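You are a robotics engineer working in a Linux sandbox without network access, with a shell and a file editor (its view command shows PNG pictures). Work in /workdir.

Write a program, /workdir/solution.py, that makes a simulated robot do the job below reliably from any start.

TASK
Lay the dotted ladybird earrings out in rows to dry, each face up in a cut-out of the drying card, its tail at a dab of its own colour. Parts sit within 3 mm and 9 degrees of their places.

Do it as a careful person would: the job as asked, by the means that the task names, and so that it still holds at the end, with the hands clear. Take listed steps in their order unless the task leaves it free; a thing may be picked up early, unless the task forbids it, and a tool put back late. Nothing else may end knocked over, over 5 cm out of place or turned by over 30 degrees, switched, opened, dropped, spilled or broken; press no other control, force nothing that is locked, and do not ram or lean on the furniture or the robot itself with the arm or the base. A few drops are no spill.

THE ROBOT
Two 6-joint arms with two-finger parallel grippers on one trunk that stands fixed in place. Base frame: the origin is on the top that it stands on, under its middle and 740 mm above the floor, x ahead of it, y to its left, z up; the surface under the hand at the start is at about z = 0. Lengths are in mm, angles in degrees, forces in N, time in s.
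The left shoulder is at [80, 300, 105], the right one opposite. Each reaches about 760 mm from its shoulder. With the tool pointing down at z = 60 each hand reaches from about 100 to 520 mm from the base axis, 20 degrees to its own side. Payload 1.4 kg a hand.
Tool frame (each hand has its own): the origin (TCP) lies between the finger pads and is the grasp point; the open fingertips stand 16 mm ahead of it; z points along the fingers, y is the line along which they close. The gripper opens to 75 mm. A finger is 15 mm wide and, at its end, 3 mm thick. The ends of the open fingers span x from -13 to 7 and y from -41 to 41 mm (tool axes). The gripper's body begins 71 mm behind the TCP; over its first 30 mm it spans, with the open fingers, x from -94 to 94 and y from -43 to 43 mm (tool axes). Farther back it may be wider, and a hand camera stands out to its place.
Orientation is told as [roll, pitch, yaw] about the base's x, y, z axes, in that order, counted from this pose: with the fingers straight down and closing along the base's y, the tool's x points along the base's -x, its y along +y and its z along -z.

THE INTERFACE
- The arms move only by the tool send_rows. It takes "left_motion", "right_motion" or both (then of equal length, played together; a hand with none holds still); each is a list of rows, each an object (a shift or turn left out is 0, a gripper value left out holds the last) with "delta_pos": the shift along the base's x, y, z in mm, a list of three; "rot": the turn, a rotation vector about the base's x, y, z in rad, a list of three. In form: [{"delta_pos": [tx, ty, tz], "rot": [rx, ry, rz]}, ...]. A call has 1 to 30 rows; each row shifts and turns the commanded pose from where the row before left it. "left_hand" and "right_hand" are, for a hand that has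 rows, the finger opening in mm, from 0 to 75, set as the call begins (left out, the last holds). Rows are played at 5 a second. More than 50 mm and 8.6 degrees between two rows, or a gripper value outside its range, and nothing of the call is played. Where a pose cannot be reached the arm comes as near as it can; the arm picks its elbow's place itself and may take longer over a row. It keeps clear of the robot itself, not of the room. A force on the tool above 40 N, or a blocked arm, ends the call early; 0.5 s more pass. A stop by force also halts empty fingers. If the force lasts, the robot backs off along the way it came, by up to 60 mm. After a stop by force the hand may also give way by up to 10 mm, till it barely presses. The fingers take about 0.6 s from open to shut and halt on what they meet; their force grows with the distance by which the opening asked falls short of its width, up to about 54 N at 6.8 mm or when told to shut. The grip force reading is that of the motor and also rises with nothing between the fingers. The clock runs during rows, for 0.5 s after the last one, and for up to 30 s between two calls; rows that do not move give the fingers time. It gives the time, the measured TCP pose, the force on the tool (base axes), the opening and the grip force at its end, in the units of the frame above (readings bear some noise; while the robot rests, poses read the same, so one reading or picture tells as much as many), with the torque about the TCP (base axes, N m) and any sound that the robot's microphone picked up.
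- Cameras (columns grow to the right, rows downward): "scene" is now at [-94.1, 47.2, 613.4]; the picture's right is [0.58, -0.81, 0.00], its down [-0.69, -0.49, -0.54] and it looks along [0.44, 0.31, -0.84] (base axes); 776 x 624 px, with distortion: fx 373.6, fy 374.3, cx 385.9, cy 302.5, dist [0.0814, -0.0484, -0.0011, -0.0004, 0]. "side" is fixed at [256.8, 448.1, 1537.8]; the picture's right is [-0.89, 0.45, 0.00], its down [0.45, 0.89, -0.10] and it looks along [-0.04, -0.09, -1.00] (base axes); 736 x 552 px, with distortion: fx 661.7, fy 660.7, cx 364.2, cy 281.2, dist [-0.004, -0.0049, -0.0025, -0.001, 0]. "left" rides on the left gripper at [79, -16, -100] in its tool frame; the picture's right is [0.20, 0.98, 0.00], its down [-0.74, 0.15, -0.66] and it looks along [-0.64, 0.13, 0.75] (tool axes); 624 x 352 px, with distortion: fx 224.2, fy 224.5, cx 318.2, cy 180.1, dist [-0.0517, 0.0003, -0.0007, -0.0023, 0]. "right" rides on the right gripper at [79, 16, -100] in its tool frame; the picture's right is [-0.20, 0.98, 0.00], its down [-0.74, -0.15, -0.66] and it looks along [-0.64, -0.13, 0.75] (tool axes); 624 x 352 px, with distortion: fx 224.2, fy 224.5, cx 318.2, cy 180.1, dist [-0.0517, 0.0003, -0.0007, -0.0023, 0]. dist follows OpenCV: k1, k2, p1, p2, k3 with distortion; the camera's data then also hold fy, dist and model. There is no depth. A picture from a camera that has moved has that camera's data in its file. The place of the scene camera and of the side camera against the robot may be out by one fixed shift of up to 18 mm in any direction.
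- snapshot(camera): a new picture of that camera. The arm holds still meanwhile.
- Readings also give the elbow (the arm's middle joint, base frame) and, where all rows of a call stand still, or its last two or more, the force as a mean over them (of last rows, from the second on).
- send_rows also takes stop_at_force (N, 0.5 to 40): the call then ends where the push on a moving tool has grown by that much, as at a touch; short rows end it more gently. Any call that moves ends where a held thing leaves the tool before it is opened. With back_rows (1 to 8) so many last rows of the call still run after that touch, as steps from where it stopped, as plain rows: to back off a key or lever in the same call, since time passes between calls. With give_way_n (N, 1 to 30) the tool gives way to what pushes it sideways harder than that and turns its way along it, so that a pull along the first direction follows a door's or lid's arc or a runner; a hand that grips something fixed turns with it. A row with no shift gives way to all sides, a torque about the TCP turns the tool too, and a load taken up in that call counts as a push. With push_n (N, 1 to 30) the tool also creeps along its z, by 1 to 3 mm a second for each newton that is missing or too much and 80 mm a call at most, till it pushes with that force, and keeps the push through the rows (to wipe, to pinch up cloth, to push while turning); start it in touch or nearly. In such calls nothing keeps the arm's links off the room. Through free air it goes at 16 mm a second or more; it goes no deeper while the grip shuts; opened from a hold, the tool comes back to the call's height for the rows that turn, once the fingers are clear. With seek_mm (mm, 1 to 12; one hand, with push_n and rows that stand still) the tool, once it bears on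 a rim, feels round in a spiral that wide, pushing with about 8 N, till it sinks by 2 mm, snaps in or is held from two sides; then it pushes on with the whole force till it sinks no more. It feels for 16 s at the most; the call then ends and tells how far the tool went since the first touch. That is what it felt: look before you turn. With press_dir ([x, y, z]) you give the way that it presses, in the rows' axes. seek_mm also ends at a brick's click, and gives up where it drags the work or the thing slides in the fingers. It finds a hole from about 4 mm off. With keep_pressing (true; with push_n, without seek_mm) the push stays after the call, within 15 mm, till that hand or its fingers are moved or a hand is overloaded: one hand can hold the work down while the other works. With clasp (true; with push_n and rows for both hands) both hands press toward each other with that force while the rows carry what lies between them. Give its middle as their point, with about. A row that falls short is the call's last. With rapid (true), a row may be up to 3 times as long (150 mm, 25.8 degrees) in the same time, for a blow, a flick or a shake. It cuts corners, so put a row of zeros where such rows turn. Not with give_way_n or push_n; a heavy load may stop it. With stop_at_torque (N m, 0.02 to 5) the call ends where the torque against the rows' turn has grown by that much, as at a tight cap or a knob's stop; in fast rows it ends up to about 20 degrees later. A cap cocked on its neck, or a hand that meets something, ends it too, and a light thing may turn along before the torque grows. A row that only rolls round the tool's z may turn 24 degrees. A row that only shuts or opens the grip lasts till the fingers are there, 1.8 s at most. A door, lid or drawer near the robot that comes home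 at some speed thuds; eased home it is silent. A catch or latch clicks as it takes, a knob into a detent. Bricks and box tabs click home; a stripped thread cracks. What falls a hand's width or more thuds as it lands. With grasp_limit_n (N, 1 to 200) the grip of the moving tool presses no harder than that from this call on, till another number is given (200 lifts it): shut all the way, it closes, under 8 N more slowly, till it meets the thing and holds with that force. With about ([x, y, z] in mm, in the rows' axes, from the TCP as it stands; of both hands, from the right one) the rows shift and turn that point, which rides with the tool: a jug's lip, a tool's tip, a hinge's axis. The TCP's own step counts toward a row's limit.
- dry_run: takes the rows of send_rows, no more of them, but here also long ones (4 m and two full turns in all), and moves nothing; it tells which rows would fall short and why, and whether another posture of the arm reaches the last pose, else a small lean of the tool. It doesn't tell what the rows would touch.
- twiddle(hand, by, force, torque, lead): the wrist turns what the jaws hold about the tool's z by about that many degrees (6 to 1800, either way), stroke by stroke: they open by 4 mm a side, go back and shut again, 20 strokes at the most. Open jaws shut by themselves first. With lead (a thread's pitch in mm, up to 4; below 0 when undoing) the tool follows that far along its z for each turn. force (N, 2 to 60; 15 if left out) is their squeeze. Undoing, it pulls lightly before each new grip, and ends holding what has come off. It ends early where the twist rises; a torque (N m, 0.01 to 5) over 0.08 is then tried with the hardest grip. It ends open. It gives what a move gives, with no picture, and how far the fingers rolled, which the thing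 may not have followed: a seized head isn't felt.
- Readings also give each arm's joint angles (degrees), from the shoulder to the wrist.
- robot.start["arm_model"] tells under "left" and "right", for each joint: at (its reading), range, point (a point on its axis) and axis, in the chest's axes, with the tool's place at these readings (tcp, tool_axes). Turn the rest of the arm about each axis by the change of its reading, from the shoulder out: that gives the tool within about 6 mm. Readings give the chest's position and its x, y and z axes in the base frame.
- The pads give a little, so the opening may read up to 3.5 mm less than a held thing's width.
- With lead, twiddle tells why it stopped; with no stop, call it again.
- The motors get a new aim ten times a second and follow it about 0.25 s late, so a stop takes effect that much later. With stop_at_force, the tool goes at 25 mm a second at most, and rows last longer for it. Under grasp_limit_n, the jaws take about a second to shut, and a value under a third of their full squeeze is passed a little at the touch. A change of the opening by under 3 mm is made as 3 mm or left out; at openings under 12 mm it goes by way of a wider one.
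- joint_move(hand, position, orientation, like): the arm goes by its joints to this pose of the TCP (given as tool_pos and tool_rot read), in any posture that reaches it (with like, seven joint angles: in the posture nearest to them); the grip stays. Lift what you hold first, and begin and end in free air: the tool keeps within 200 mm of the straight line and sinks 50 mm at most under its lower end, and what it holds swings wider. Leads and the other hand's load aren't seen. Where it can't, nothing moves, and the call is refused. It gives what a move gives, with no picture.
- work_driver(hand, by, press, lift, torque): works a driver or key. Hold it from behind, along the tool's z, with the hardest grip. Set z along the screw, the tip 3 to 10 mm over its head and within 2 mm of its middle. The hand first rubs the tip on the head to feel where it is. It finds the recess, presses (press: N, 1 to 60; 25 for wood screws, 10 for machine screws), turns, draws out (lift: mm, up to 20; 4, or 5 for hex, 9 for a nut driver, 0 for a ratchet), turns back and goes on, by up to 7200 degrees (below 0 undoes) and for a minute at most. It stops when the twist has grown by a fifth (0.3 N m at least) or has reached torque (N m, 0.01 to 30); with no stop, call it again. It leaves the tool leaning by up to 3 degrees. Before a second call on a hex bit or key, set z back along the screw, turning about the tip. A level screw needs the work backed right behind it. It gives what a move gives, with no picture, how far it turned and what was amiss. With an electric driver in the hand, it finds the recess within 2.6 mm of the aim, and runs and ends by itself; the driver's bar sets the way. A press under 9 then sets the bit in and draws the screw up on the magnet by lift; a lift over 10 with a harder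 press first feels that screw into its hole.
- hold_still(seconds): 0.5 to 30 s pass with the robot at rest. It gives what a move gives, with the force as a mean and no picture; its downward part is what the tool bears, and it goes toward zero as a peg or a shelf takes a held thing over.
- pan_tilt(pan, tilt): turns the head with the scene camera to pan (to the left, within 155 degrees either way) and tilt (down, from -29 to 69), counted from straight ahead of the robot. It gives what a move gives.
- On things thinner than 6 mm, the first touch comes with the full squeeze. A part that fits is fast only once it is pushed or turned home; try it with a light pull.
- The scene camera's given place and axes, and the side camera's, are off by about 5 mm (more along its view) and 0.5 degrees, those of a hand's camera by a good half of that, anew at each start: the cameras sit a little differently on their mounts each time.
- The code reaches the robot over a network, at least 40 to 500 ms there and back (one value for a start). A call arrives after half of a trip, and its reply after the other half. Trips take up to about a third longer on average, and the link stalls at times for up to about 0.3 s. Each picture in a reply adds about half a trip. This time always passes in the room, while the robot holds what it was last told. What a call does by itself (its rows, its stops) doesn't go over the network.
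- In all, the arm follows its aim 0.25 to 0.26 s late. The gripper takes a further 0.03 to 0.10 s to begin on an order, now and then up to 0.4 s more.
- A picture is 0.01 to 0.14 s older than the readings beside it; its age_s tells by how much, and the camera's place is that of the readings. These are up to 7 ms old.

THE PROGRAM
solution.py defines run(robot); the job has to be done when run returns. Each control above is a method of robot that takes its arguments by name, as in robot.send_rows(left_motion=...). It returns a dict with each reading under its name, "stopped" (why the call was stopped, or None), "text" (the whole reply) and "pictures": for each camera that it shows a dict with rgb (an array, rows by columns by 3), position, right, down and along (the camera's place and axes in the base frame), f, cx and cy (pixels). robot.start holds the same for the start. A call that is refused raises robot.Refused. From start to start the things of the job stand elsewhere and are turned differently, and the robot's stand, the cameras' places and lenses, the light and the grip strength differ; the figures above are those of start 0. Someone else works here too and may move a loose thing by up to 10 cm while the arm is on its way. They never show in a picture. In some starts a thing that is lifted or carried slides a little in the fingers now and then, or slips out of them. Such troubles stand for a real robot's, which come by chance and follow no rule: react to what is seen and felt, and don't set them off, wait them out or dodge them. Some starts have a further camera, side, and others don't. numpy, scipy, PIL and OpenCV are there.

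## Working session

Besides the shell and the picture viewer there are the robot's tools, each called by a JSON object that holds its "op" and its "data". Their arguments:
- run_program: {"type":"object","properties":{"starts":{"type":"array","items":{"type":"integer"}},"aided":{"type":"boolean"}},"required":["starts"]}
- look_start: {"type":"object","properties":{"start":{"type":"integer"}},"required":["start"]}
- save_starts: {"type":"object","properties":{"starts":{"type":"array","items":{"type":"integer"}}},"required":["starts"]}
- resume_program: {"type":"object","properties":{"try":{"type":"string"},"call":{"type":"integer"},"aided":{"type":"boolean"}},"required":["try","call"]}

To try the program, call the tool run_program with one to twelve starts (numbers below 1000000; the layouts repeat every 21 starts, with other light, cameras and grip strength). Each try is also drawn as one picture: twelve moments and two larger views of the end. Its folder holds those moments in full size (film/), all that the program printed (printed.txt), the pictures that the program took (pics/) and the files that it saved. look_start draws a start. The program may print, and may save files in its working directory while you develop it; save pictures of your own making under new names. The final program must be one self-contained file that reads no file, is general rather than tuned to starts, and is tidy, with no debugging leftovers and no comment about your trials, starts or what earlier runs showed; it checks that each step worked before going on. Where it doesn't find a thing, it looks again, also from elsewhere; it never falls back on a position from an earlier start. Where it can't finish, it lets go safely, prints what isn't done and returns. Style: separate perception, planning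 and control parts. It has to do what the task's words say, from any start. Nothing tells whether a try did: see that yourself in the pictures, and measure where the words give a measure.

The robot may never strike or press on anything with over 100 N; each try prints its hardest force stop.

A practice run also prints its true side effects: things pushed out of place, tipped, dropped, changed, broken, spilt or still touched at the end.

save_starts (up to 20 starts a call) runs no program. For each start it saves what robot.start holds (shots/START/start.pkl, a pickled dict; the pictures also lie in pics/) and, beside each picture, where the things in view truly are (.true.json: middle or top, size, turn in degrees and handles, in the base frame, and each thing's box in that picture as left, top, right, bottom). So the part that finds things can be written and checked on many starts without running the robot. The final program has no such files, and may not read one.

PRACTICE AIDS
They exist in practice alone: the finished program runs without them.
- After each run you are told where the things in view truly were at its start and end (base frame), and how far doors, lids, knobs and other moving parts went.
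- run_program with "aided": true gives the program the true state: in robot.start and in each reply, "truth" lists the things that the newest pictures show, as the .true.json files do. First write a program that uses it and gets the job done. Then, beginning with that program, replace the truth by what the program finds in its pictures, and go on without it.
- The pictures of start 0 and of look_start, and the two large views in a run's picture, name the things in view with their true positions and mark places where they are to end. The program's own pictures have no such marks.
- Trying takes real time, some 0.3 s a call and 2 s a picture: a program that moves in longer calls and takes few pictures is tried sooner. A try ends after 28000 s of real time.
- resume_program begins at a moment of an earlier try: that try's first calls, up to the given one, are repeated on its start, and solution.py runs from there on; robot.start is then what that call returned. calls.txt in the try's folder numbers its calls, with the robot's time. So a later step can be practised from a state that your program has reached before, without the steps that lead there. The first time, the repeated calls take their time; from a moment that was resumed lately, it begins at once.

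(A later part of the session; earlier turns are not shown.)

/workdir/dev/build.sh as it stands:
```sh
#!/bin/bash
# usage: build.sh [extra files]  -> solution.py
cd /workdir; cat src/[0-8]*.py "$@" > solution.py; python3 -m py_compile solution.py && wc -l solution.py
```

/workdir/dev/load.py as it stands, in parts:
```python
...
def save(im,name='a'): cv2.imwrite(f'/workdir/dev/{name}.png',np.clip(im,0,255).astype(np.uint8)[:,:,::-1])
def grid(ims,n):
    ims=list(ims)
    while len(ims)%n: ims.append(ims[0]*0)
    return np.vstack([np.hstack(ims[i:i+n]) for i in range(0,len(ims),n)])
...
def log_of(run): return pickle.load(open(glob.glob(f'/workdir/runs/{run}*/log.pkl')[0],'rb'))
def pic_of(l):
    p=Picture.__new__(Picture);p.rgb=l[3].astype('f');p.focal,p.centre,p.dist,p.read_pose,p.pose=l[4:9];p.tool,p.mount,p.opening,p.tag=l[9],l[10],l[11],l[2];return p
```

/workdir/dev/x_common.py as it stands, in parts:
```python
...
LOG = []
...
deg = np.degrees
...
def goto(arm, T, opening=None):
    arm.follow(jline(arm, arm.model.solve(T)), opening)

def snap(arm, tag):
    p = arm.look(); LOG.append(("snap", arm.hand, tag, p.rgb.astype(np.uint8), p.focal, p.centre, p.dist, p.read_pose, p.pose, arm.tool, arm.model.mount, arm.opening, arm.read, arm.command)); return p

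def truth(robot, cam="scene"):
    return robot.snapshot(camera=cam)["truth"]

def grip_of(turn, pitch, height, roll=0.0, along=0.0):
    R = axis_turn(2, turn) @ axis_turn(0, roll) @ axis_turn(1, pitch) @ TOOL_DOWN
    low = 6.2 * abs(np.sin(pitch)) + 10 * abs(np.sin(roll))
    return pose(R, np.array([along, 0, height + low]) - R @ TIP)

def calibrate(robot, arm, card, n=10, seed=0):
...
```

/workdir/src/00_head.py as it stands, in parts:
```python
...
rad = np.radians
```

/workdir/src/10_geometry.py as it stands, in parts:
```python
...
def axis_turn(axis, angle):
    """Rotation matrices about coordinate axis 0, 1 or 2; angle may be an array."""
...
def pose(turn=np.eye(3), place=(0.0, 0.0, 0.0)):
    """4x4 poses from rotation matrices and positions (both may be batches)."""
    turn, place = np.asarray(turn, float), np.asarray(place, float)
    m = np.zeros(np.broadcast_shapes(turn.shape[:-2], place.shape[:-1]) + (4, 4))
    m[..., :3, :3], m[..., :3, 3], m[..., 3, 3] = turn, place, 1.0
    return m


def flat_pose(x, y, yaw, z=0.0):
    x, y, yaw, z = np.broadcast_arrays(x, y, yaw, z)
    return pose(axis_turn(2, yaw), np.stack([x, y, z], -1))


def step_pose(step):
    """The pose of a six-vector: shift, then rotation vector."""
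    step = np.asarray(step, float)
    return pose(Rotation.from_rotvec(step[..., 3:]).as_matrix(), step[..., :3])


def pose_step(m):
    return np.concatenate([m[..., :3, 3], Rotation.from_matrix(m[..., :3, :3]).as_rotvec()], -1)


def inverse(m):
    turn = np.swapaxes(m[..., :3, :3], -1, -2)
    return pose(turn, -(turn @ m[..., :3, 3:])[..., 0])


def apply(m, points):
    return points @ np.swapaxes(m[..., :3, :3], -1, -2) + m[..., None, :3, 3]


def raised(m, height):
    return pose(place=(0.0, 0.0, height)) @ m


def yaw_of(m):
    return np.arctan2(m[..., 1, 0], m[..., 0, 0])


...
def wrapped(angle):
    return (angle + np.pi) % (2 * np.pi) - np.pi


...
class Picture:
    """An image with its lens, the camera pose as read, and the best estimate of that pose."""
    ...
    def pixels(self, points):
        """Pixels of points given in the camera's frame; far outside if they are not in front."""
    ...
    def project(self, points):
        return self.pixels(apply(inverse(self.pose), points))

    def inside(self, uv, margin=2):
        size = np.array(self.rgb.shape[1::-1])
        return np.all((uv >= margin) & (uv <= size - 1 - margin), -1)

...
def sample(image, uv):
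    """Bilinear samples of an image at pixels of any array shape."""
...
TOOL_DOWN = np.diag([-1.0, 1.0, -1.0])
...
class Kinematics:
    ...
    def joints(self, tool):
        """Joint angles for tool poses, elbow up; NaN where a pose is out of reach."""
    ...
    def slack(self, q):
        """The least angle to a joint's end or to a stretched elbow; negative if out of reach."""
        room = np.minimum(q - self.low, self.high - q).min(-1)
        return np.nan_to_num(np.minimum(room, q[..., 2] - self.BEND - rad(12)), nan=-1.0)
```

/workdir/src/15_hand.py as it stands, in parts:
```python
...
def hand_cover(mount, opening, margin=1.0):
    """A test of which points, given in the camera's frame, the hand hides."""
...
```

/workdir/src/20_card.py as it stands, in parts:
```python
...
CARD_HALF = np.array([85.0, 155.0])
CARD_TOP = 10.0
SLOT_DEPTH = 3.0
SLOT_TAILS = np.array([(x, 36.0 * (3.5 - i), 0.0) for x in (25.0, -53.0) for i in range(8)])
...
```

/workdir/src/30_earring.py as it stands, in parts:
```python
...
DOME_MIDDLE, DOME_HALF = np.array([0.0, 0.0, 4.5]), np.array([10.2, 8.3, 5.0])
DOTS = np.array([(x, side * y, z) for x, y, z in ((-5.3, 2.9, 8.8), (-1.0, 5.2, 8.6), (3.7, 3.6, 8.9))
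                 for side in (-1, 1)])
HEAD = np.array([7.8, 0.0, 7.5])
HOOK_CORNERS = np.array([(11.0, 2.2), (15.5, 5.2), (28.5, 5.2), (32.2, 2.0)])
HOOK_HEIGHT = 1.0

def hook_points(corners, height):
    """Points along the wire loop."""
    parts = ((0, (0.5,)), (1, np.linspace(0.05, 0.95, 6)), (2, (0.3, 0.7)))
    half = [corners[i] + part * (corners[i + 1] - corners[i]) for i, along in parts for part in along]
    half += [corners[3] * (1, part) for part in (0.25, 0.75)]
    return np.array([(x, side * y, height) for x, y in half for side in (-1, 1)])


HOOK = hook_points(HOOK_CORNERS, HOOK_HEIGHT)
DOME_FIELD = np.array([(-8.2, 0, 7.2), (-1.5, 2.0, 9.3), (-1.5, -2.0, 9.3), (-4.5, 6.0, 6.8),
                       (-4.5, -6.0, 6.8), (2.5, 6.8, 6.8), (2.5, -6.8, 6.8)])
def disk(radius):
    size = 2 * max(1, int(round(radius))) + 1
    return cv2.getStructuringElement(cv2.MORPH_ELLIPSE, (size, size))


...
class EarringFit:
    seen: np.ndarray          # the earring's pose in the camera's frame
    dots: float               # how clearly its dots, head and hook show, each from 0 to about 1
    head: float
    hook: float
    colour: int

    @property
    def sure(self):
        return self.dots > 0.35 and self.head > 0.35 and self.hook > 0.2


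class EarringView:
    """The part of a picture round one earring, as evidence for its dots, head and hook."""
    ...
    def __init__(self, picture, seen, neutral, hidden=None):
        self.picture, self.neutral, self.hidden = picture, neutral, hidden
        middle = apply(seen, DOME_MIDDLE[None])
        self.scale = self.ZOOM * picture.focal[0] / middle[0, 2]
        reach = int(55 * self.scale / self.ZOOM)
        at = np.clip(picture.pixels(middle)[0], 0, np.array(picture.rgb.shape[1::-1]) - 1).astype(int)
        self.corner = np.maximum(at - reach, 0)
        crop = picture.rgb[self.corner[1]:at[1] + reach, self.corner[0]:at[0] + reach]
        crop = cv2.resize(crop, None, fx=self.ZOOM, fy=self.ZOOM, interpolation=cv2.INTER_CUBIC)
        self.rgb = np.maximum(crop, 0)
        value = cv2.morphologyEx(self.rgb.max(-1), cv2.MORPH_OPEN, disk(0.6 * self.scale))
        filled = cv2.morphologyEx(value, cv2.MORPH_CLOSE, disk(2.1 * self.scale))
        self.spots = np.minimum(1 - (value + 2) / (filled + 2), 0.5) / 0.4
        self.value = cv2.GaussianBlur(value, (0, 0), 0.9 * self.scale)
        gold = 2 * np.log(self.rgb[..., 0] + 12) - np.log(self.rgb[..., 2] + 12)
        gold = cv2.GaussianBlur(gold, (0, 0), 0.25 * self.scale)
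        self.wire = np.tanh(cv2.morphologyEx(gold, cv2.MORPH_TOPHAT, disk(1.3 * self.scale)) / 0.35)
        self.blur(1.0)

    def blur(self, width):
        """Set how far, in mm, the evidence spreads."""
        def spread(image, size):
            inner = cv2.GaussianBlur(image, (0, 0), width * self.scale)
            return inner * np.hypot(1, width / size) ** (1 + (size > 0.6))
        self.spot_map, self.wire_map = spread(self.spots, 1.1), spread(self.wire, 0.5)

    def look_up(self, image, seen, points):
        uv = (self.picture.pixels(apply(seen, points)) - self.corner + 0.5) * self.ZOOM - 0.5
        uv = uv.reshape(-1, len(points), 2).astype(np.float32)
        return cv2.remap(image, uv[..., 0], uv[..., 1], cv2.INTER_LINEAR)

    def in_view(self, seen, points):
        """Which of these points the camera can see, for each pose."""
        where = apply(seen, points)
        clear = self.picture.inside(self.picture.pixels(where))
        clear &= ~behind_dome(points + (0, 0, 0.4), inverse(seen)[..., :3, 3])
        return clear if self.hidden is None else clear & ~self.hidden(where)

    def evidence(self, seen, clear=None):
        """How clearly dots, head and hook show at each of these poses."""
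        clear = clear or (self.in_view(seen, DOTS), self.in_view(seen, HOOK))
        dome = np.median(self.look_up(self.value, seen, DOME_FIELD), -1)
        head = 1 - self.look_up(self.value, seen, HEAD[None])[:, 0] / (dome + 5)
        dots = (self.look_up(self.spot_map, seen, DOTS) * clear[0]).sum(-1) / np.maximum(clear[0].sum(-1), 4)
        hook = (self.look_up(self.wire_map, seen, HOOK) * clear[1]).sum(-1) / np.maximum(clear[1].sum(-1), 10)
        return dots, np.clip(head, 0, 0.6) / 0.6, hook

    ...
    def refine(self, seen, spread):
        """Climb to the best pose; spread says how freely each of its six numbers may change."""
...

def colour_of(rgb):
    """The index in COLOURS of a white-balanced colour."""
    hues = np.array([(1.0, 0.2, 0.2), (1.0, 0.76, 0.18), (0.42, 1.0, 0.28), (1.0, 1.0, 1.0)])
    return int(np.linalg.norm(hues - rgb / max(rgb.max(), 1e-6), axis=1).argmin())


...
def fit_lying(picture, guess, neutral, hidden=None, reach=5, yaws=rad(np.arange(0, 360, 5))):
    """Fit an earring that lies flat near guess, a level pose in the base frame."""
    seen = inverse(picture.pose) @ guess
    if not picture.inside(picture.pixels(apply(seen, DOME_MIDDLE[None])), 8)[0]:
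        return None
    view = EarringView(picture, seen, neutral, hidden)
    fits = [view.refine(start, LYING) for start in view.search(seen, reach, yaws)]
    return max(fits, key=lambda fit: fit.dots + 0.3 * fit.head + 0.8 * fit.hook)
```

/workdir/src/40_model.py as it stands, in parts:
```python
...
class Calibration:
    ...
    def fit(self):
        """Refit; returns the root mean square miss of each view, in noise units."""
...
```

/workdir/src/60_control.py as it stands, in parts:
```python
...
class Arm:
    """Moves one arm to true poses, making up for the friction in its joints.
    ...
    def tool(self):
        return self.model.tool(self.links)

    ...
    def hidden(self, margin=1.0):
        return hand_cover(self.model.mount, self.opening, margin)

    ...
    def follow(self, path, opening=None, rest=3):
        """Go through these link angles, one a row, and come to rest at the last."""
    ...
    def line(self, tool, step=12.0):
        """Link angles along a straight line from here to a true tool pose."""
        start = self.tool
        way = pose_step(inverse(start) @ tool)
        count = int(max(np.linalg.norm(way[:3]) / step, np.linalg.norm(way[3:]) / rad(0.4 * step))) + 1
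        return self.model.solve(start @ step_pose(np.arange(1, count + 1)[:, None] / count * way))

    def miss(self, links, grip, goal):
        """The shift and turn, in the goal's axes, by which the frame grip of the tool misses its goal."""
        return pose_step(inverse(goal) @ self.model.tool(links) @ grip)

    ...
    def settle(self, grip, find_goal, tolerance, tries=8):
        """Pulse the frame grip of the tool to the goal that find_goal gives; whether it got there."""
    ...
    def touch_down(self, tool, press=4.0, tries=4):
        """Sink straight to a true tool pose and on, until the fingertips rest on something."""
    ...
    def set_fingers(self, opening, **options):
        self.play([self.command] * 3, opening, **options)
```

View /workdir/dev/a.png

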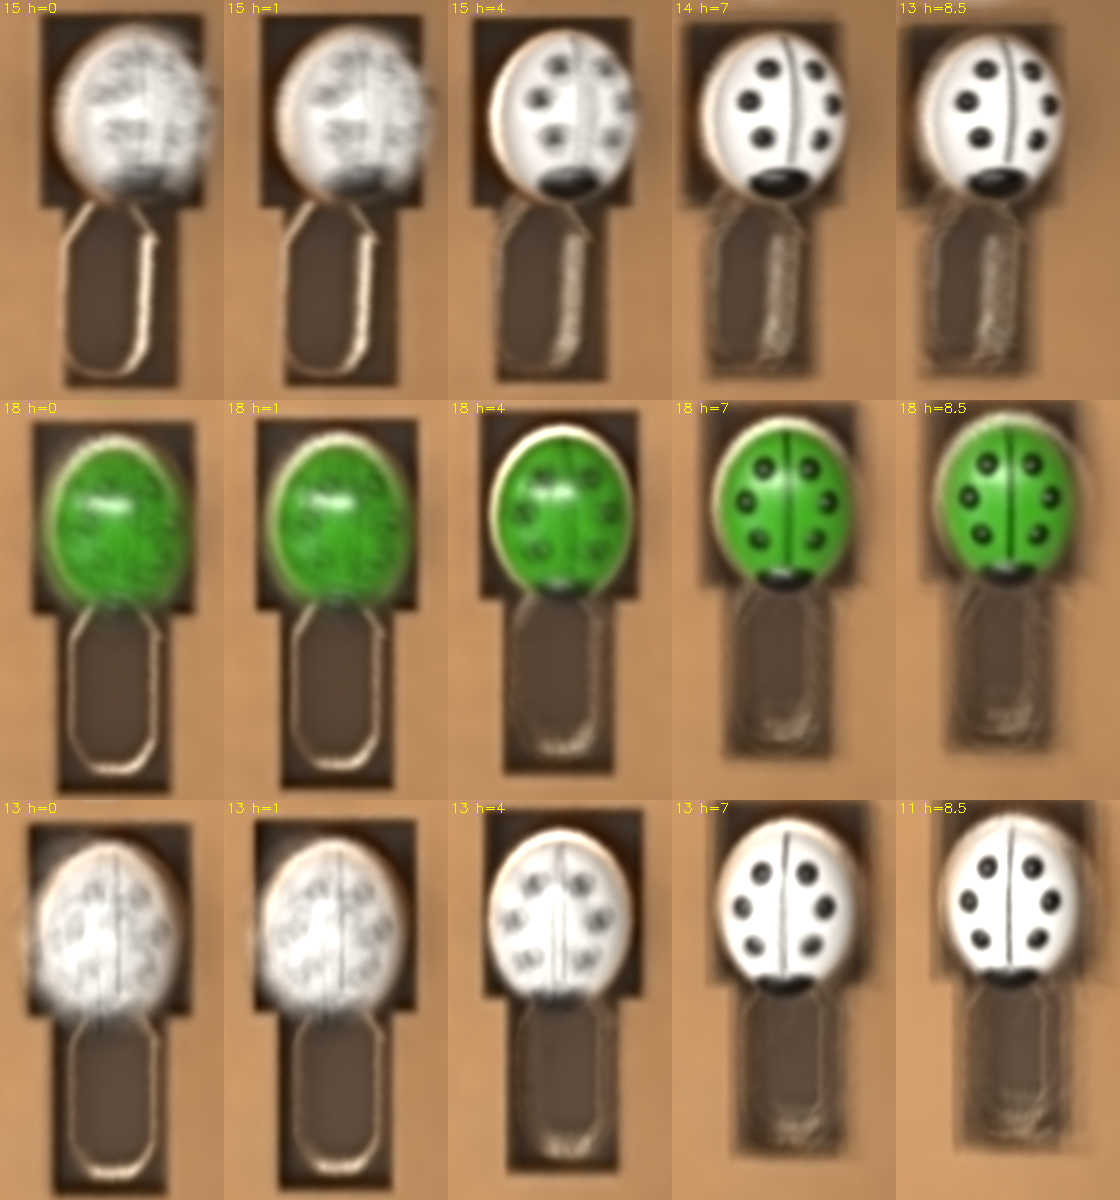

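```bash
cd /workdir; cat > dev/s2.py <<'E'
exec(open('/workdir/dev/load.py').read())
from scipy.optimize import minimize
V=[]
for d in pickle.load(open('/workdir/dev/round.pkl','rb')):
    p=Picture.__new__(Picture);p.__dict__=d;V.append(p)
slots=(11,5,6);S=[pose(place=SLOT_TAILS[s]+(12,0,-2)) for s in slots];N=np.array([130,126,115.])
W=[(k,p,EarringView(p,inverse(p.pose)@S[k],N,hand_cover(p.mount,p.opening,1.5))) for k in range(3) for p in V if p.inside(p.project(apply(S[k],np.array([[-14,0,0],[36,0,0],[0,12,9],[0,-12,9.]]))),3).all()]
for k,p,v in W:
    v.blur(.45);g=cv2.GaussianBlur(v.rgb.max(-1),(0,0),.25*v.scale);v.dark=1-(g+2)/(cv2.morphologyEx(g,cv2.MORPH_CLOSE,disk(.9*v.scale))+2)
    v.rim=cv2.GaussianBlur(v.rgb[...,0],(0,0),.2*v.scale)
print(len(W))
def look(v,im,seen,P):
    uv=(v.picture.pixels(apply(seen,P))-v.corner+.5)*v.ZOOM-.5;return sample(im,uv)
def score(name,P,poses,P0):
    t=0
    for k,p,v in W:
        seen=inverse(p.pose)@S[k]@flat_pose(*poses[k]);c=v.in_view(inverse(p.pose)@S[k],P0);t+=(look(v,getattr(v,name),seen,P)*c).sum()
    return t
sym=lambda H:np.array([(x,s*y,z) for x,y,z in H for s in(-1,1)])
poses=np.array([[0,0,-.04],[0.1,.2,0],[0,0,0]]);D=np.array([(-5.8,2.8,8),(-1.5,5.2,8),(3.1,3.6,8)]);C=np.r_[HOOK_CORNERS.ravel(),1.0]
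hk=lambda C:hook_points(C[:8].reshape(4,2),C[8])
opt=lambda f,x,s:minimize(lambda z:-f(x+z*s),np.zeros(len(x)),method='Nelder-Mead',options=dict(initial_simplex=np.vstack([np.zeros(len(x)),np.eye(len(x))]),xatol=.03,fatol=.01)).x*s+x
for it in range(3):
    for k in range(3):
        def f(x):
            q=poses.copy();q[k]=x;return score('spot_map',sym(D),q,DOTS)+.3*score('wire_map',hk(C),q,HOOK)
        poses[k]=opt(f,poses[k],np.array([.4,.4,.02]))
    for i in range(3):D[i]=opt(lambda x:score('spot_map',sym([x]),poses,DOTS[2*i:2*i+2]),D[i],.4)
    C=opt(lambda x:score('wire_map',hk(x),poses,HOOK)-20*((x-C)[[2,4]]**2).sum(),C,.3)
    print(poses*[1,1,57],D,C,sep='\n')
for x in(-8,-6,-4,-2,0,2,4):
    z=opt(lambda z:score('dark',np.array([[x+d,0,z[0]] for d in(-.5,0,.5)]),poses,np.array([[x,0,9.5]]*3)),np.array([8.5]),.5);print('seam',x,z,end=';')
pickle.dump(poses,open('/workdir/dev/poses.pkl','wb'))
ims=[]
for k in range(3):
  for z in(.7,4,4.5,6,8.3):
    x,y=np.meshgrid(np.arange(-14,36,.125),np.arange(-14,14,.125),indexing='ij');P=apply(S[k]@flat_pose(*poses[k]),np.stack([x,y,x*0+z],-1));A=[]
    for kk,p,v in W:
        if kk==k and not v.hidden(apply(inverse(p.pose),P[::20,::20].reshape(-1,3))).any():
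            uv=p.project(P).astype('f');A.append(cv2.remap(p.rgb,uv[...,0],uv[...,1],cv2.INTER_CUBIC))
    im=np.ascontiguousarray(np.clip(np.mean(A,0)*1.4,0,255).astype(np.uint8))
    Q=hk(C) if z<1 else np.array([(11*np.cos(a),9*np.sin(a),0) for a in np.arange(0,6.28,.3)]) if z<5 else sym(D) if z>8 else HEAD[None]
    for q in Q:cv2.circle(im,(int((q[1]+14)*128),int((q[0]+14)*128)),16,(0,255,255),-1,cv2.LINE_AA,4)
    ims.append(im)
save(grid(ims[:10],5))
E
time python3 dev/s2.py | tail -9
```

```text
[10.96  2.46 15.1   5.   29.09  4.78 32.    2.18  0.45]
[[ 0.3   0.15 -2.94]
 [-0.22  0.34 -0.53]
 [ 0.25  0.15  0.05]]
[[-5.7   2.95  8.02]
 [-1.47  5.26  8.22]
 [ 3.1   3.63  8.6 ]]
[11.19  2.48 14.97  5.01 29.35  4.7  32.06  2.11  0.33]
seam -8 [7.12];seam -6 [7.99];seam -4 [8.78];seam -2 [9.07];seam 0 [9.25];seam 2 [9.11];seam 4 [8.9];
real	0m36.119s
user	0m34.855s
sys	0m0.796s
```

View /workdir/dev/a.png

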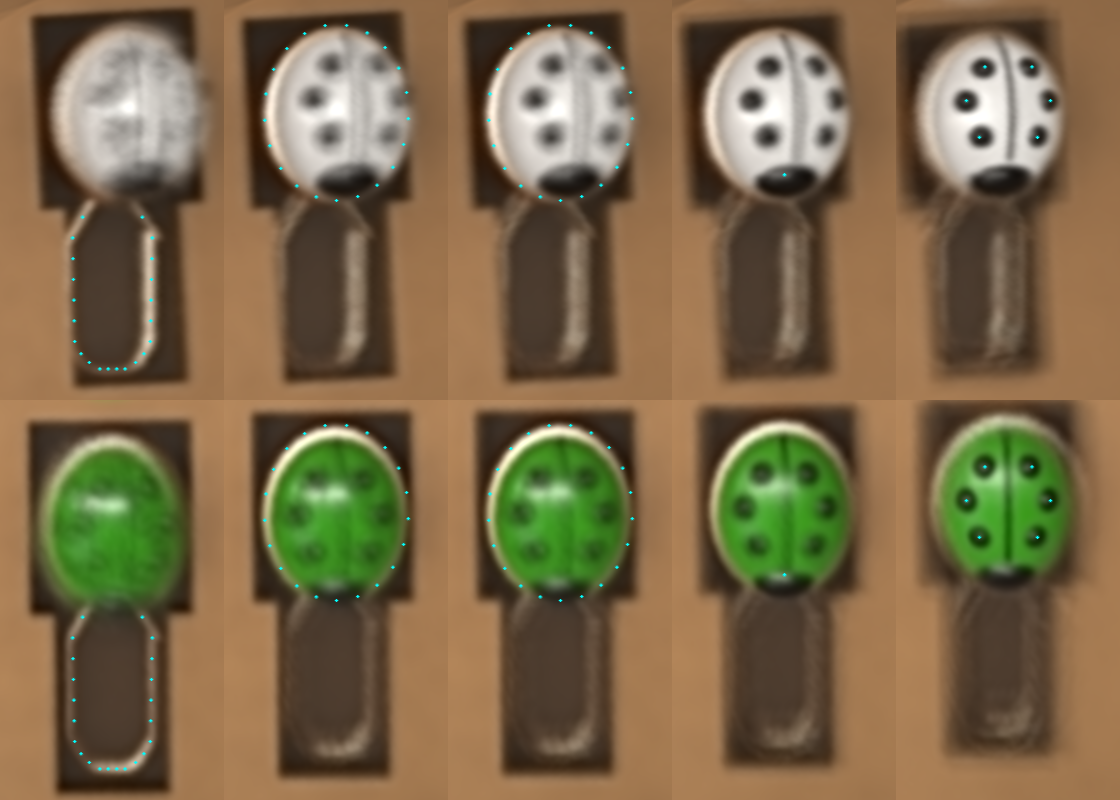

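```bash
cd /workdir; python3 - <<'E'
f='src/20_card.py';s=open(f).read()
s=s.replace("CARD_TOP = 10.0","CARD_TOP = 10.3").replace("SLOT_DEPTH = 3.0","SLOT_DEPTH = 2.25");open(f,'w').write(s)
f='src/30_earring.py';s=open(f).read()
s=s.replace("((-5.3, 2.9, 8.8), (-1.0, 5.2, 8.6), (3.7, 3.6, 8.9))","((-5.7, 2.95, 8.3), (-1.47, 5.26, 8.45), (3.1, 3.63, 8.85))")
s=s.replace("HEAD = np.array([7.8, 0.0, 7.5])","SEAM = np.c_[np.arange(-8.0, 4.1, 2), np.zeros(7), (7.35, 8.25, 9.0, 9.3, 9.5, 9.4, 9.15)]\nHEAD = np.array([8.4, 0.0, 6.8])")
s=s.replace("[(11.0, 2.2), (15.5, 5.2), (28.5, 5.2), (32.2, 2.0)]","[(11.1, 2.5), (15.0, 5.0), (29.2, 4.9), (32.05, 2.1)]").replace("HOOK_HEIGHT = 1.0","HOOK_HEIGHT = 0.6")
open(f,'w').write(s)
E
cat > dev/s3.py <<'E'
exec(open('/workdir/dev/load.py').read())
N=np.array([130,126,115.]);K=np.array([1,1,1,57.3,57.3,57.3])
# in-hand groups
groups=[]
for run,hs in(('007',[.5,2,3.5]),('010',[0,2.25]+[None]*4+[None,2.25]+[None]*3+[0,0,0])):
    g=[]
    for l in log_of(run):
        if l[0]=='snap':
            if l[2]=='pre':g.append([])
            if l[2] in('up','over','near','at'):g[-1].append(pic_of(l))
    groups+=[(h,a[:5]) for h,a in zip(hs,g) if h is not None]
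V=[]
for d in pickle.load(open('/workdir/dev/round.pkl','rb')):
    p=Picture.__new__(Picture);p.__dict__=d;V.append(p)
poses=pickle.load(open('/workdir/dev/poses.pkl','rb'));S=[pose(place=SLOT_TAILS[s]+(12,0,-2.25))@flat_pose(*q) for s,q in zip((11,5,6),poses)]
W=[(p,inverse(p.pose)@S[k]) for k in range(3) for p in V[::2] if p.inside(p.project(apply(S[k],np.array([[-14,0,0],[36,0,0],[0,12,9],[0,-12,9.]]))),3).all()]
def maps(v):
    s=v.scale;G=lambda im,w:cv2.GaussianBlur(im,(0,0),w*s);top=lambda im,r:cv2.morphologyEx(im,cv2.MORPH_TOPHAT,disk(r*s));M={}
    val=cv2.morphologyEx(v.rgb.max(-1),cv2.MORPH_OPEN,disk(.6*s));fill=cv2.morphologyEx(val,cv2.MORPH_CLOSE,disk(2.1*s));sp=1-(val+2)/(fill+2)
    M['d.5']=G(v.spots,.5);M['d.9']=G(v.spots,.9)*1.4;M['du.8']=G(sp,.8)*2.6
    g=G(v.rgb.max(-1),.2);M['seam']=G(np.minimum(1-(g+4)/(cv2.morphologyEx(g,cv2.MORPH_CLOSE,disk(.8*s))+4),.3),.3)*5
    M['old']=G(v.wire,.5)*1.4
    lg=np.log(G(v.rgb,.25)+20);ch=top(lg[...,0]-lg[...,2],1.5);br=top(lg[...,0],1.3)
    M['ch']=G(np.tanh(ch/.15),.4)*1.3;M['chbr']=G(np.tanh(ch/.15+br/.5),.4)*1.3
    lin=G(v.rgb,.25)/N*128;w=top(lin[...,0]-lin[...,2],1.5);M['lin']=G(np.tanh(w/20),.4)*1.3
    return M
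x,y,t=np.meshgrid(np.arange(-2,2.01,.1),np.arange(-1.5,1.51,.1),rad(np.arange(-6,6.1,.25)),indexing='ij');X=np.c_[x.ravel(),y.ravel(),t.ravel()];GR=flat_pose(*X.T)
def scores(p,seen,margin):
    v=EarringView(p,seen,N,hand_cover(p.mount,p.opening,margin));seen=v.refine(seen,(2,1,0,0,0,rad(.01))).seen;M=maps(v);out={}
    for n,m in M.items():
        P=DOTS if n[0]=='d' else SEAM if n=='seam' else HOOK;c=v.in_view(seen,P);P=P[c]
        out[n]=np.concatenate([v.look_up(m,seen@GR[i:i+20000],P).sum(1) for i in range(0,len(GR),20000)])/max(c.sum(),4 if n[0]=='d' else 5 if n=='seam' else 10) if c.any() else np.zeros(len(X))
    return seen,out
R=[[scores(p,inverse(p.mount)@pose(TOOL_DOWN,(0,0,16+h)),1.0)+(p,) for p in g] for h,g in groups]
R2=[scores(p,s,1.0)+(s,) for p,s in W]
for combo in({'d.5':1,'old':.8},{'d.9':1},{'du.8':1},{'du.8':1,'seam':.5},{'du.8':1,'seam':.5,'old':.8},{'du.8':1,'seam':.5,'ch':.8},{'du.8':1,'seam':.5,'chbr':.8},{'du.8':1,'seam':.5,'lin':.8},{'d.9':1,'seam':.5,'lin':.8},{'d.9':1,'seam':1,'ch':1.5}):
    best=lambda r:r[0]@GR[sum(w*r[1][n] for n,w in combo.items()).argmax()]
    H=[np.array([(pose_step(pose(TOOL_DOWN)@r[2].mount@best(r))*K)[[0,1,5]] for r in g]) for g in R]
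    E=np.array([(pose_step(inverse(r[2])@best(r))*K)[[0,1,5]] for r in R2])
    print(combo,'\n  hand sd',np.sqrt(np.mean([h.var(0) for h in H],0)),'yaw',np.array([h[:,2].mean() for h in H]),'up',np.array([h[0,2] for h in H]),'round',np.median(abs(E),0),E.std(0))
print('y',np.array([h[:,1].mean() for h in H]))
E
time python3 dev/s3.py
```

```text
{'d.5': 1, 'old': 0.8} 
  hand sd [0.11 0.09 0.98] yaw [ 0.63  1.    0.88  2.63  0.1   2.1   1.3   2.7  -0.25] up [-0.5  -0.5   2.    1.25  1.25  2.75  0.5   2.5  -1.5 ] round [0.04 0.05 0.13] [0.07 0.05 0.23]
{'d.9': 1} 
  hand sd [0.14 0.06 0.96] yaw [ 0.   -0.19  0.06  0.31 -0.6  -0.7   1.7  -0.25 -1.38] up [-1.25 -1.75  1.   -0.25 -0.75 -0.5   0.75 -0.5  -1.  ] round [0.04 0.06 0.5 ] [0.06 0.07 0.6 ]
{'du.8': 1} 
  hand sd [0.14 0.07 1.  ] yaw [-0.06 -0.25 -0.25  0.06 -0.7  -0.95  1.25 -0.55 -1.19] up [-1.25 -1.5   1.   -0.25 -0.5  -0.5   0.   -0.5  -1.  ] round [0.03 0.06 0.5 ] [0.05 0.06 0.59]
{'du.8': 1, 'seam': 0.5} 
  hand sd [0.11 0.04 0.75] yaw [ 0.69  0.5   0.56  0.94  0.05 -0.2   0.75 -0.45 -1.19] up [ 0.25 -1.    0.25  0.75  0.    0.    0.5  -0.5  -1.  ] round [0.04 0.05 0.25] [0.07 0.07 0.4 ]
{'du.8': 1, 'seam': 0.5, 'old': 0.8} 
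  hand sd [0.1  0.06 0.76] yaw [ 1.    1.    0.75  2.56  0.25  1.95  0.9   0.55 -0.56] up [ 0.25 -0.75  1.25  1.75  0.25  2.5   0.5   1.75 -1.5 ] round [0.04 0.05 0.25] [0.07 0.07 0.28]
{'du.8': 1, 'seam': 0.5, 'ch': 0.8} 
  hand sd [0.13 0.09 1.61] yaw [ 1.75  1.    0.88  1.94 -0.8   1.    0.    0.25 -2.31] up [ 1.    0.75  0.    1.    0.    0.5   0.5  -0.25 -1.  ] round [0.09 0.1  2.5 ] [0.13 0.14 2.62]
{'du.8': 1, 'seam': 0.5, 'chbr': 0.8} 
  hand sd [0.1  0.06 1.08] yaw [ 1.38  0.88  0.56  2.19  0.3   1.45  0.4   0.3  -1.81] up [ 0.75  1.    0.    1.    0.    1.    0.5  -0.25 -1.25] round [0.05 0.05 0.25] [0.09 0.08 0.53]
{'du.8': 1, 'seam': 0.5, 'lin': 0.8} 
  hand sd [0.1  0.04 0.6 ] yaw [ 0.81  1.    0.63  1.56  0.05  0.45  0.8  -0.3  -1.19] up [ 0.75  0.75  0.    1.    0.    1.25  0.5  -0.25 -1.  ] round [0.03 0.05 0.25] [0.07 0.07 0.54]
{'d.9': 1, 'seam': 0.5, 'lin': 0.8} 
  hand sd [0.11 0.03 0.59] yaw [ 0.81  1.06  0.75  2.06  0.1   0.5   0.8  -0.3  -1.25] up [ 0.75  0.75  0.    1.    0.25  1.25  0.5  -0.25 -1.25] round [0.04 0.05 0.25] [0.08 0.07 0.58]
{'d.9': 1, 'seam': 1, 'ch': 1.5} 
  hand sd [0.37 0.09 1.64] yaw [ 1.75  1.    0.75  2.   -1.1   2.15  0.   -0.55 -2.38] up [ 1.    0.75  0.    1.    0.    0.75  0.5  -0.25 -1.  ] round [0.15 0.11 2.75] [0.21 0.15 2.77]
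y [ 0.13  0.01  0.01  0.05  0.16  0.24 -0.06 -0.   -0.02]
real	0m59.926s
user	0m52.465s
sys	0m8.785s
```

```bash
cd /workdir; python3 - <<'E'
f='src/30_earring.py';s=open(f).read()
a=s.index("        self.rgb = np.maximum(crop, 0)");b=s.index("    def look_up(")
s=s[:a]+'''        self.rgb = np.maximum(crop, 0)
        value = cv2.morphologyEx(self.rgb.max(-1), cv2.MORPH_OPEN, disk(0.6 * self.scale))
        self.value = self.blurred(value, 0.9)
        self.spots = 2.6 * self.blurred(self.hollows(value, 2.1), 0.8)
        self.lines = 5 * self.blurred(np.minimum(self.hollows(self.blurred(self.rgb.max(-1), 0.2), 0.8), 0.3), 0.3)
        gold = self.blurred(self.rgb[..., 0] / neutral[0] - self.rgb[..., 2] / neutral[2], 0.25)
        wire = np.tanh(cv2.morphologyEx(gold, cv2.MORPH_TOPHAT, disk(1.5 * self.scale)) / 0.16)
        self.wire, self.wide_wire = 1.3 * self.blurred(wire, 0.4), 1.9 * self.blurred(wire, 0.8)

    def blurred(self, image, width):
        return cv2.GaussianBlur(image, (0, 0), width * self.scale)

    def hollows(self, image, radius):
        """How much darker than their surroundings the marks of up to this radius are."""
        return 1 - (image + 3) / (cv2.morphologyEx(image, cv2.MORPH_CLOSE, disk(radius * self.scale)) + 3)

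'''+s[b:]
a=s.index("    def evidence(");b=s.index("def colour_of(")
s=s[:a]+'''    def visible(self, seen):
        """The points of dots, seam and hook that the camera can see at this pose."""
        return [points[self.in_view(seen, points)] for points in (DOTS, SEAM, HOOK)]

    def evidence(self, poses, visible, rough=False):
        """How clearly dots, seam, hook and head show at each of these poses."""
        images = (self.spots, self.lines, self.wide_wire if rough else self.wire)
        parts = [self.look_up(image, poses, points).sum(-1) / max(len(points), least) if len(points)
                 else np.zeros(len(poses)) for image, points, least in zip(images, visible, (4, 5, 10))]
        dome = np.median(self.look_up(self.value, poses, DOME_FIELD), -1)
        head = 1 - self.look_up(self.value, poses, HEAD[None])[:, 0] / (dome + 5)
        return np.stack(parts + [np.clip(head / 0.6, 0, 1)], -1)

    def search(self, seen, reach, yaws):
        """The best poses, with unlike yaws, among shifts up to reach in the earring's own plane."""
        steps = np.arange(-reach, reach + 0.1, 1.0)
        x, y = (grid.ravel() for grid in np.meshgrid(steps, steps))
        found = []
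        for yaw in yaws:
            poses = seen @ flat_pose(x, y, yaw)
            scores = self.evidence(poses, self.visible(seen @ flat_pose(0, 0, yaw)), True) @ (1, 0.2, 0.8, 0.3)
            found.append((scores.max(), yaw, poses[scores.argmax()]))
        best = []
        for _, yaw, m in sorted(found, key=lambda entry: -entry[0]):
            if all(abs(wrapped(yaw - other)) > rad(20) for other, _ in best):
                best.append((yaw, m))
        return [m for _, m in best[:3]]

    def refine(self, seen, spread, weights=(1, 0.5, 0.8, 0.1)):
        """Climb to the best pose; spread says how freely each of its six numbers may change."""
        rng, spread = np.random.default_rng(0), np.asarray(spread, float)
        visible, mean = self.visible(seen), np.zeros(6)
        cover = np.diag(np.minimum(spread, [1.0] * 3 + [rad(4)] * 3) ** 2)
        for _ in range(14):
            steps = rng.multivariate_normal(mean, cover, 400)
            scores = self.evidence(seen @ step_pose(steps), visible) @ weights
            scores -= 0.004 * ((steps / np.maximum(spread, 1e-6)) ** 2).sum(1)
            best = steps[np.argsort(-scores)[:50]]
            cover = (best - mean).T @ (best - mean) / len(best)
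            mean = best.mean(0)
        return self.judge(seen @ step_pose(mean))

    def judge(self, seen):
        clear = self.in_view(seen, DOME_FIELD)
        field = self.look_up(self.rgb, seen, DOME_FIELD)[0]
        colour = colour_of(np.median(field[clear] if clear.any() else field, 0) / self.neutral)
        return EarringFit(seen, *self.evidence(seen[None], self.visible(seen))[0], colour)


'''+s[b:]
s=s.replace('''    dots: float               # how clearly its dots, head and hook show, each from 0 to about 1
    head: float
    hook: float
    colour: int
''','''    dots: float               # how clearly each part shows, from 0 to about 1
    seam: float
    hook: float
    head: float
    colour: int

    @property
    def score(self):
        return self.dots + 0.5 * self.seam + 0.8 * self.hook + 0.3 * self.head
''').replace("key=lambda fit: fit.dots + 0.3 * fit.head + 0.8 * fit.hook","key=lambda fit: fit.score")
open(f,'w').write(s)
E
cat > dev/x5.py <<'E'
N = np.array([130, 126, 115.])
K = np.array([1, 1, 1, 57.3, 57.3, 57.3])

def dry(robot, arm):
    rng = np.random.default_rng(0); k = arm.kinematics; n = 0
    while n < 260:
        mast = n % 3 == 0
        a = rng.uniform(-np.pi, np.pi); at = (np.array([-10, 0]) + rng.uniform(60, 190) * np.array([np.cos(a), np.sin(a)])) if mast else k.base[:2] + rng.uniform(60, 170) * np.array([np.cos(a), np.sin(a)])
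        if at[0] < -70: continue
        T = pose(axis_turn(2, rng.uniform(-np.pi, np.pi)) @ Rotation.from_rotvec(np.r_[rad(rng.uniform(-25, 25, 2)), 0]).as_matrix() @ TOOL_DOWN, np.r_[at, rng.uniform(16, 50)])
        q = k.joints(T)
        if k.slack(q) < rad(3): continue
        d = T[:2, 3] - k.base[:2]; d = d / np.linalg.norm(d) * 120 if not mast else (T[:2, 3] - (-10, 0)) / np.linalg.norm(T[:2, 3] - (-10, 0)) * 120
        P = [pose(place=(*(d * f), 0)) @ T for f in np.linspace(1, -.4, 22)]; Q = k.joints(np.array(P))
        good = k.slack(Q) > rad(2)
        if not good[:14].all(): continue
        Q = Q[:22 if good.all() else good.argmin()]
        Q = np.vstack([np.linspace(arm.command, Q[0], 9)[1:-1], Q]); Ts = k.tool(np.vstack([arm.command, Q]))
        rows = [{"delta_pos": (b - a)[:3, 3].tolist(), "rot": pose_step(b @ inverse(a))[3:].tolist()} for a, b in zip(Ts, Ts[1:])]
        try: r = robot.dry_run(right_motion=rows)
        except robot.Refused as e: r = {"text": "refused " + str(e)}
        LOG.append(("dry", Q, r)); n += 1

def trial(robot, arm, ear, turn, pitch, roll, h):
    G = grip_of(rad(turn), rad(pitch), h, rad(roll))
    goto(arm, raised(ear @ grip_of(0, 0, 0), 40), 28)
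    p = snap(arm, "pre"); f = fit_lying(p, ear, N, arm.hidden(), 12); ear = p.pose @ f.seen
    goto(arm, raised(ear @ G, 25)); arm.follow(arm.line(raised(ear @ G, 4)))
    arm.settle(inverse(G), lambda: raised(ear, 4 if h == 0 else 0), np.r_[1.2, 1.2, 2.5 if h == 0 else .5, rad([2, 2, 2.5])])
    if h == 0: arm.touch_down(ear @ G)
    m = arm.miss(arm.links, inverse(G), ear); snap(arm, "down")
    arm.set_fingers(0); T = arm.tool
    arm.follow(arm.line(raised(arm.tool, 30))); snap(arm, "up"); o = arm.opening
    near = lambda: min((t for t in truth(robot, "right") if "lady" in t["name"]), key=lambda t: np.linalg.norm(t["centre"][:2] - ear[:2, 3]))
    t = near(); arm.follow(arm.line(raised(T, 2))); arm.set_fingers(30); arm.follow(arm.line(raised(arm.tool, 30))); u = near()
    print((turn, pitch, roll, h), m[:3], o, "ear", deg(yaw_of(ear)).round(), "held", t["centre"][2], t["yaw"] + 90, t["tilt"], "put", u["centre"], u["yaw"] + 90, u["tilt"])
    return ear

def work(robot):
    arm = Arm(robot, "right")
    c = [t for t in robot.start["truth"] if "card" in t["name"]][0]
    tcard = flat_pose(*c["centre"][:2], rad(c["yaw"] + 90), CARD_TOP)
    goto(arm, pose(TOOL_DOWN, (330, -230, 130)))
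    dry(robot, arm)
    cal = calibrate(robot, arm, tcard)
    card = cal.card; W = card @ inverse(tcard)
    ear = W @ flat_pose(258, -254, rad(-37)) @ pose(place=(-11, 0, 0))
    for a in ((0, 0, 0, 5), (0, 0, 0, 6.5), (0, 0, 10, 0), (0, 0, -18, 0), (0, 0, 26, 0), (30, 0, 0, 0), (42, 0, 0, 0), (0, 30, 0, 0), (0, 42, 0, 0), (0, -35, 0, 0), (35, 32, 10, 0), (35, -30, -10, 0), (90, 0, 0, 2.2), (65, 0, 0, 2.2)):
        ear = trial(robot, arm, ear, *a)

def run(robot):
    try:
        work(robot)
    finally:
        pickle.dump(LOG, open("log.pkl", "wb"))
E
dev/build.sh dev/x_common.py dev/x5.py
```

```text
1008 solution.py
```

{"op": "run_program", "data": {"starts": [15], "aided": true}}

```text
start 15: the program crashed; ended at 81 s after 289 calls; force stops 1, the hardest at 40 N; side effects: none; picture: runs/011_start15/film.png
truly, at the start (base frame, mm): drying card middle [261.0, -48.0, 6.0], turned -90.0 degrees; red ladybird earring middle [395.0, -128.0, 5.0], turned -111.0 degrees; red ladybird earring middle [258.0, -254.0, 5.0], turned -127.0 degrees; yellow ladybird earring middle [340.0, 256.0, 5.0], turned -130.0 degrees; yellow ladybird earring middle [169.0, 320.0, 5.0], turned -61.0 degrees; green ladybird earring middle [293.0, 331.0, 5.0], turned 150.0 degrees; white ladybird earring middle [412.0, -201.0, 5.0], turned -8.0 degrees; white ladybird earring middle [445.0, 325.0, 5.0], turned 137.0 degrees; green ladybird earring middle [347.0, -317.0, 5.0], turned -6.0 degrees; green ladybird earring middle [141.0, 76.0, 5.0], turned -156.0 degrees; white ladybird earring middle [402.0, -337.0, 5.0], turned -106.0 degrees; white ladybird earring middle [385.0, 207.0, 5.0], turned -89.0 degrees; red ladybird earring middle [238.0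, -339.0, 5.0], turned -70.0 degrees; red ladybird earring middle [345.0, -260.0, 5.0], turned -121.0 degrees; yellow ladybird earring middle [445.0, 93.0, 5.0], turned -174.0 degrees; yellow ladybird earring middle [172.0, 182.0, 5.0], turned -43.0 degrees
truly, at the end (base frame, mm): drying card middle [261.0, -48.0, 6.0], turned -90.0 degrees; red ladybird earring middle [395.0, -128.0, 5.0], turned -111.0 degrees; red ladybird earring middle [258.0, -254.0, 5.0], turned -127.0 degrees; yellow ladybird earring middle [340.0, 256.0, 5.0], turned -130.0 degrees; yellow ladybird earring middle [169.0, 320.0, 5.0], turned -61.0 degrees; green ladybird earring middle [156.0, -342.0, 5.0], turned -75.0 degrees; green ladybird earring middle [293.0, 331.0, 5.0], turned 150.0 degrees; white ladybird earring middle [412.0, -201.0, 5.0], turned -8.0 degrees; white ladybird earring middle [445.0, 325.0, 5.0], turned 137.0 degrees; green ladybird earring middle [347.0, -317.0, 5.0], turned -6.0 degrees; green ladybird earring middle [141.0, 76.0, 5.0], turned -156.0 degrees; white ladybird earring middle [402.0, -337.0, 5.0], turned -106.0 degrees; white ladybird earring middle [385.0, 207.0, 5.0], turned -89.0 degrees; red ladybird earring middle [238.0, -339.0, 5.0], turned -70.0 degrees; red ladybird earring middle [345.0, -260.0, 5.0], turned -121.0 degrees; yellow ladybird earring middle [445.0, 93.0, 5.0], turned -174.0 degrees
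tips [[-0.43  0.75 -0.82]]
cal [0.96 0.75 0.47 0.73 0.74 0.68 0.76 1.   0.41 0.2 ] [array([257.94, -48.46,  -0.  ])] [ 0.46  0.   -0.49  0.12  0.66 -0.43 -1.85  0.26 -0.49  0.05 -0.09  0.02 -0.48 -0.29 -0.28  0.29  0.01  0.04  0.01 -0.72  0.07 -0.67  0.02 -0.94 -0.21 -0.55  0.4  -0.41]
Traceback (most recent call last):
  File "solution.py", line 1006, in run
    work(robot)
    ~~~~^^^^^^^
  File "solution.py", line 1002, in work
    ear = trial(robot, arm, ear, *a)
  File "solution.py", line 985, in trial
    arm.set_fingers(0); T = arm.tool
    ~~~~~~~~~~~~~~~^^^
  File "solution.py", line 902, in set_fingers
    self.play([self.command] * 3, opening, **options)
    ~~~~~~~~~^^^^^^^^^^^^^^^^^^^^^^^^^^^^^^^^^^^^^^^^
  File "solution.py", line 822, in play
    raise Halted(reply["stopped"])
<run_path>.Halted: stopped in row 1 (right hand): the force on the tool passed its limit at 40 N (the readings are from after the stop); the commanded pose is now the measured one
```

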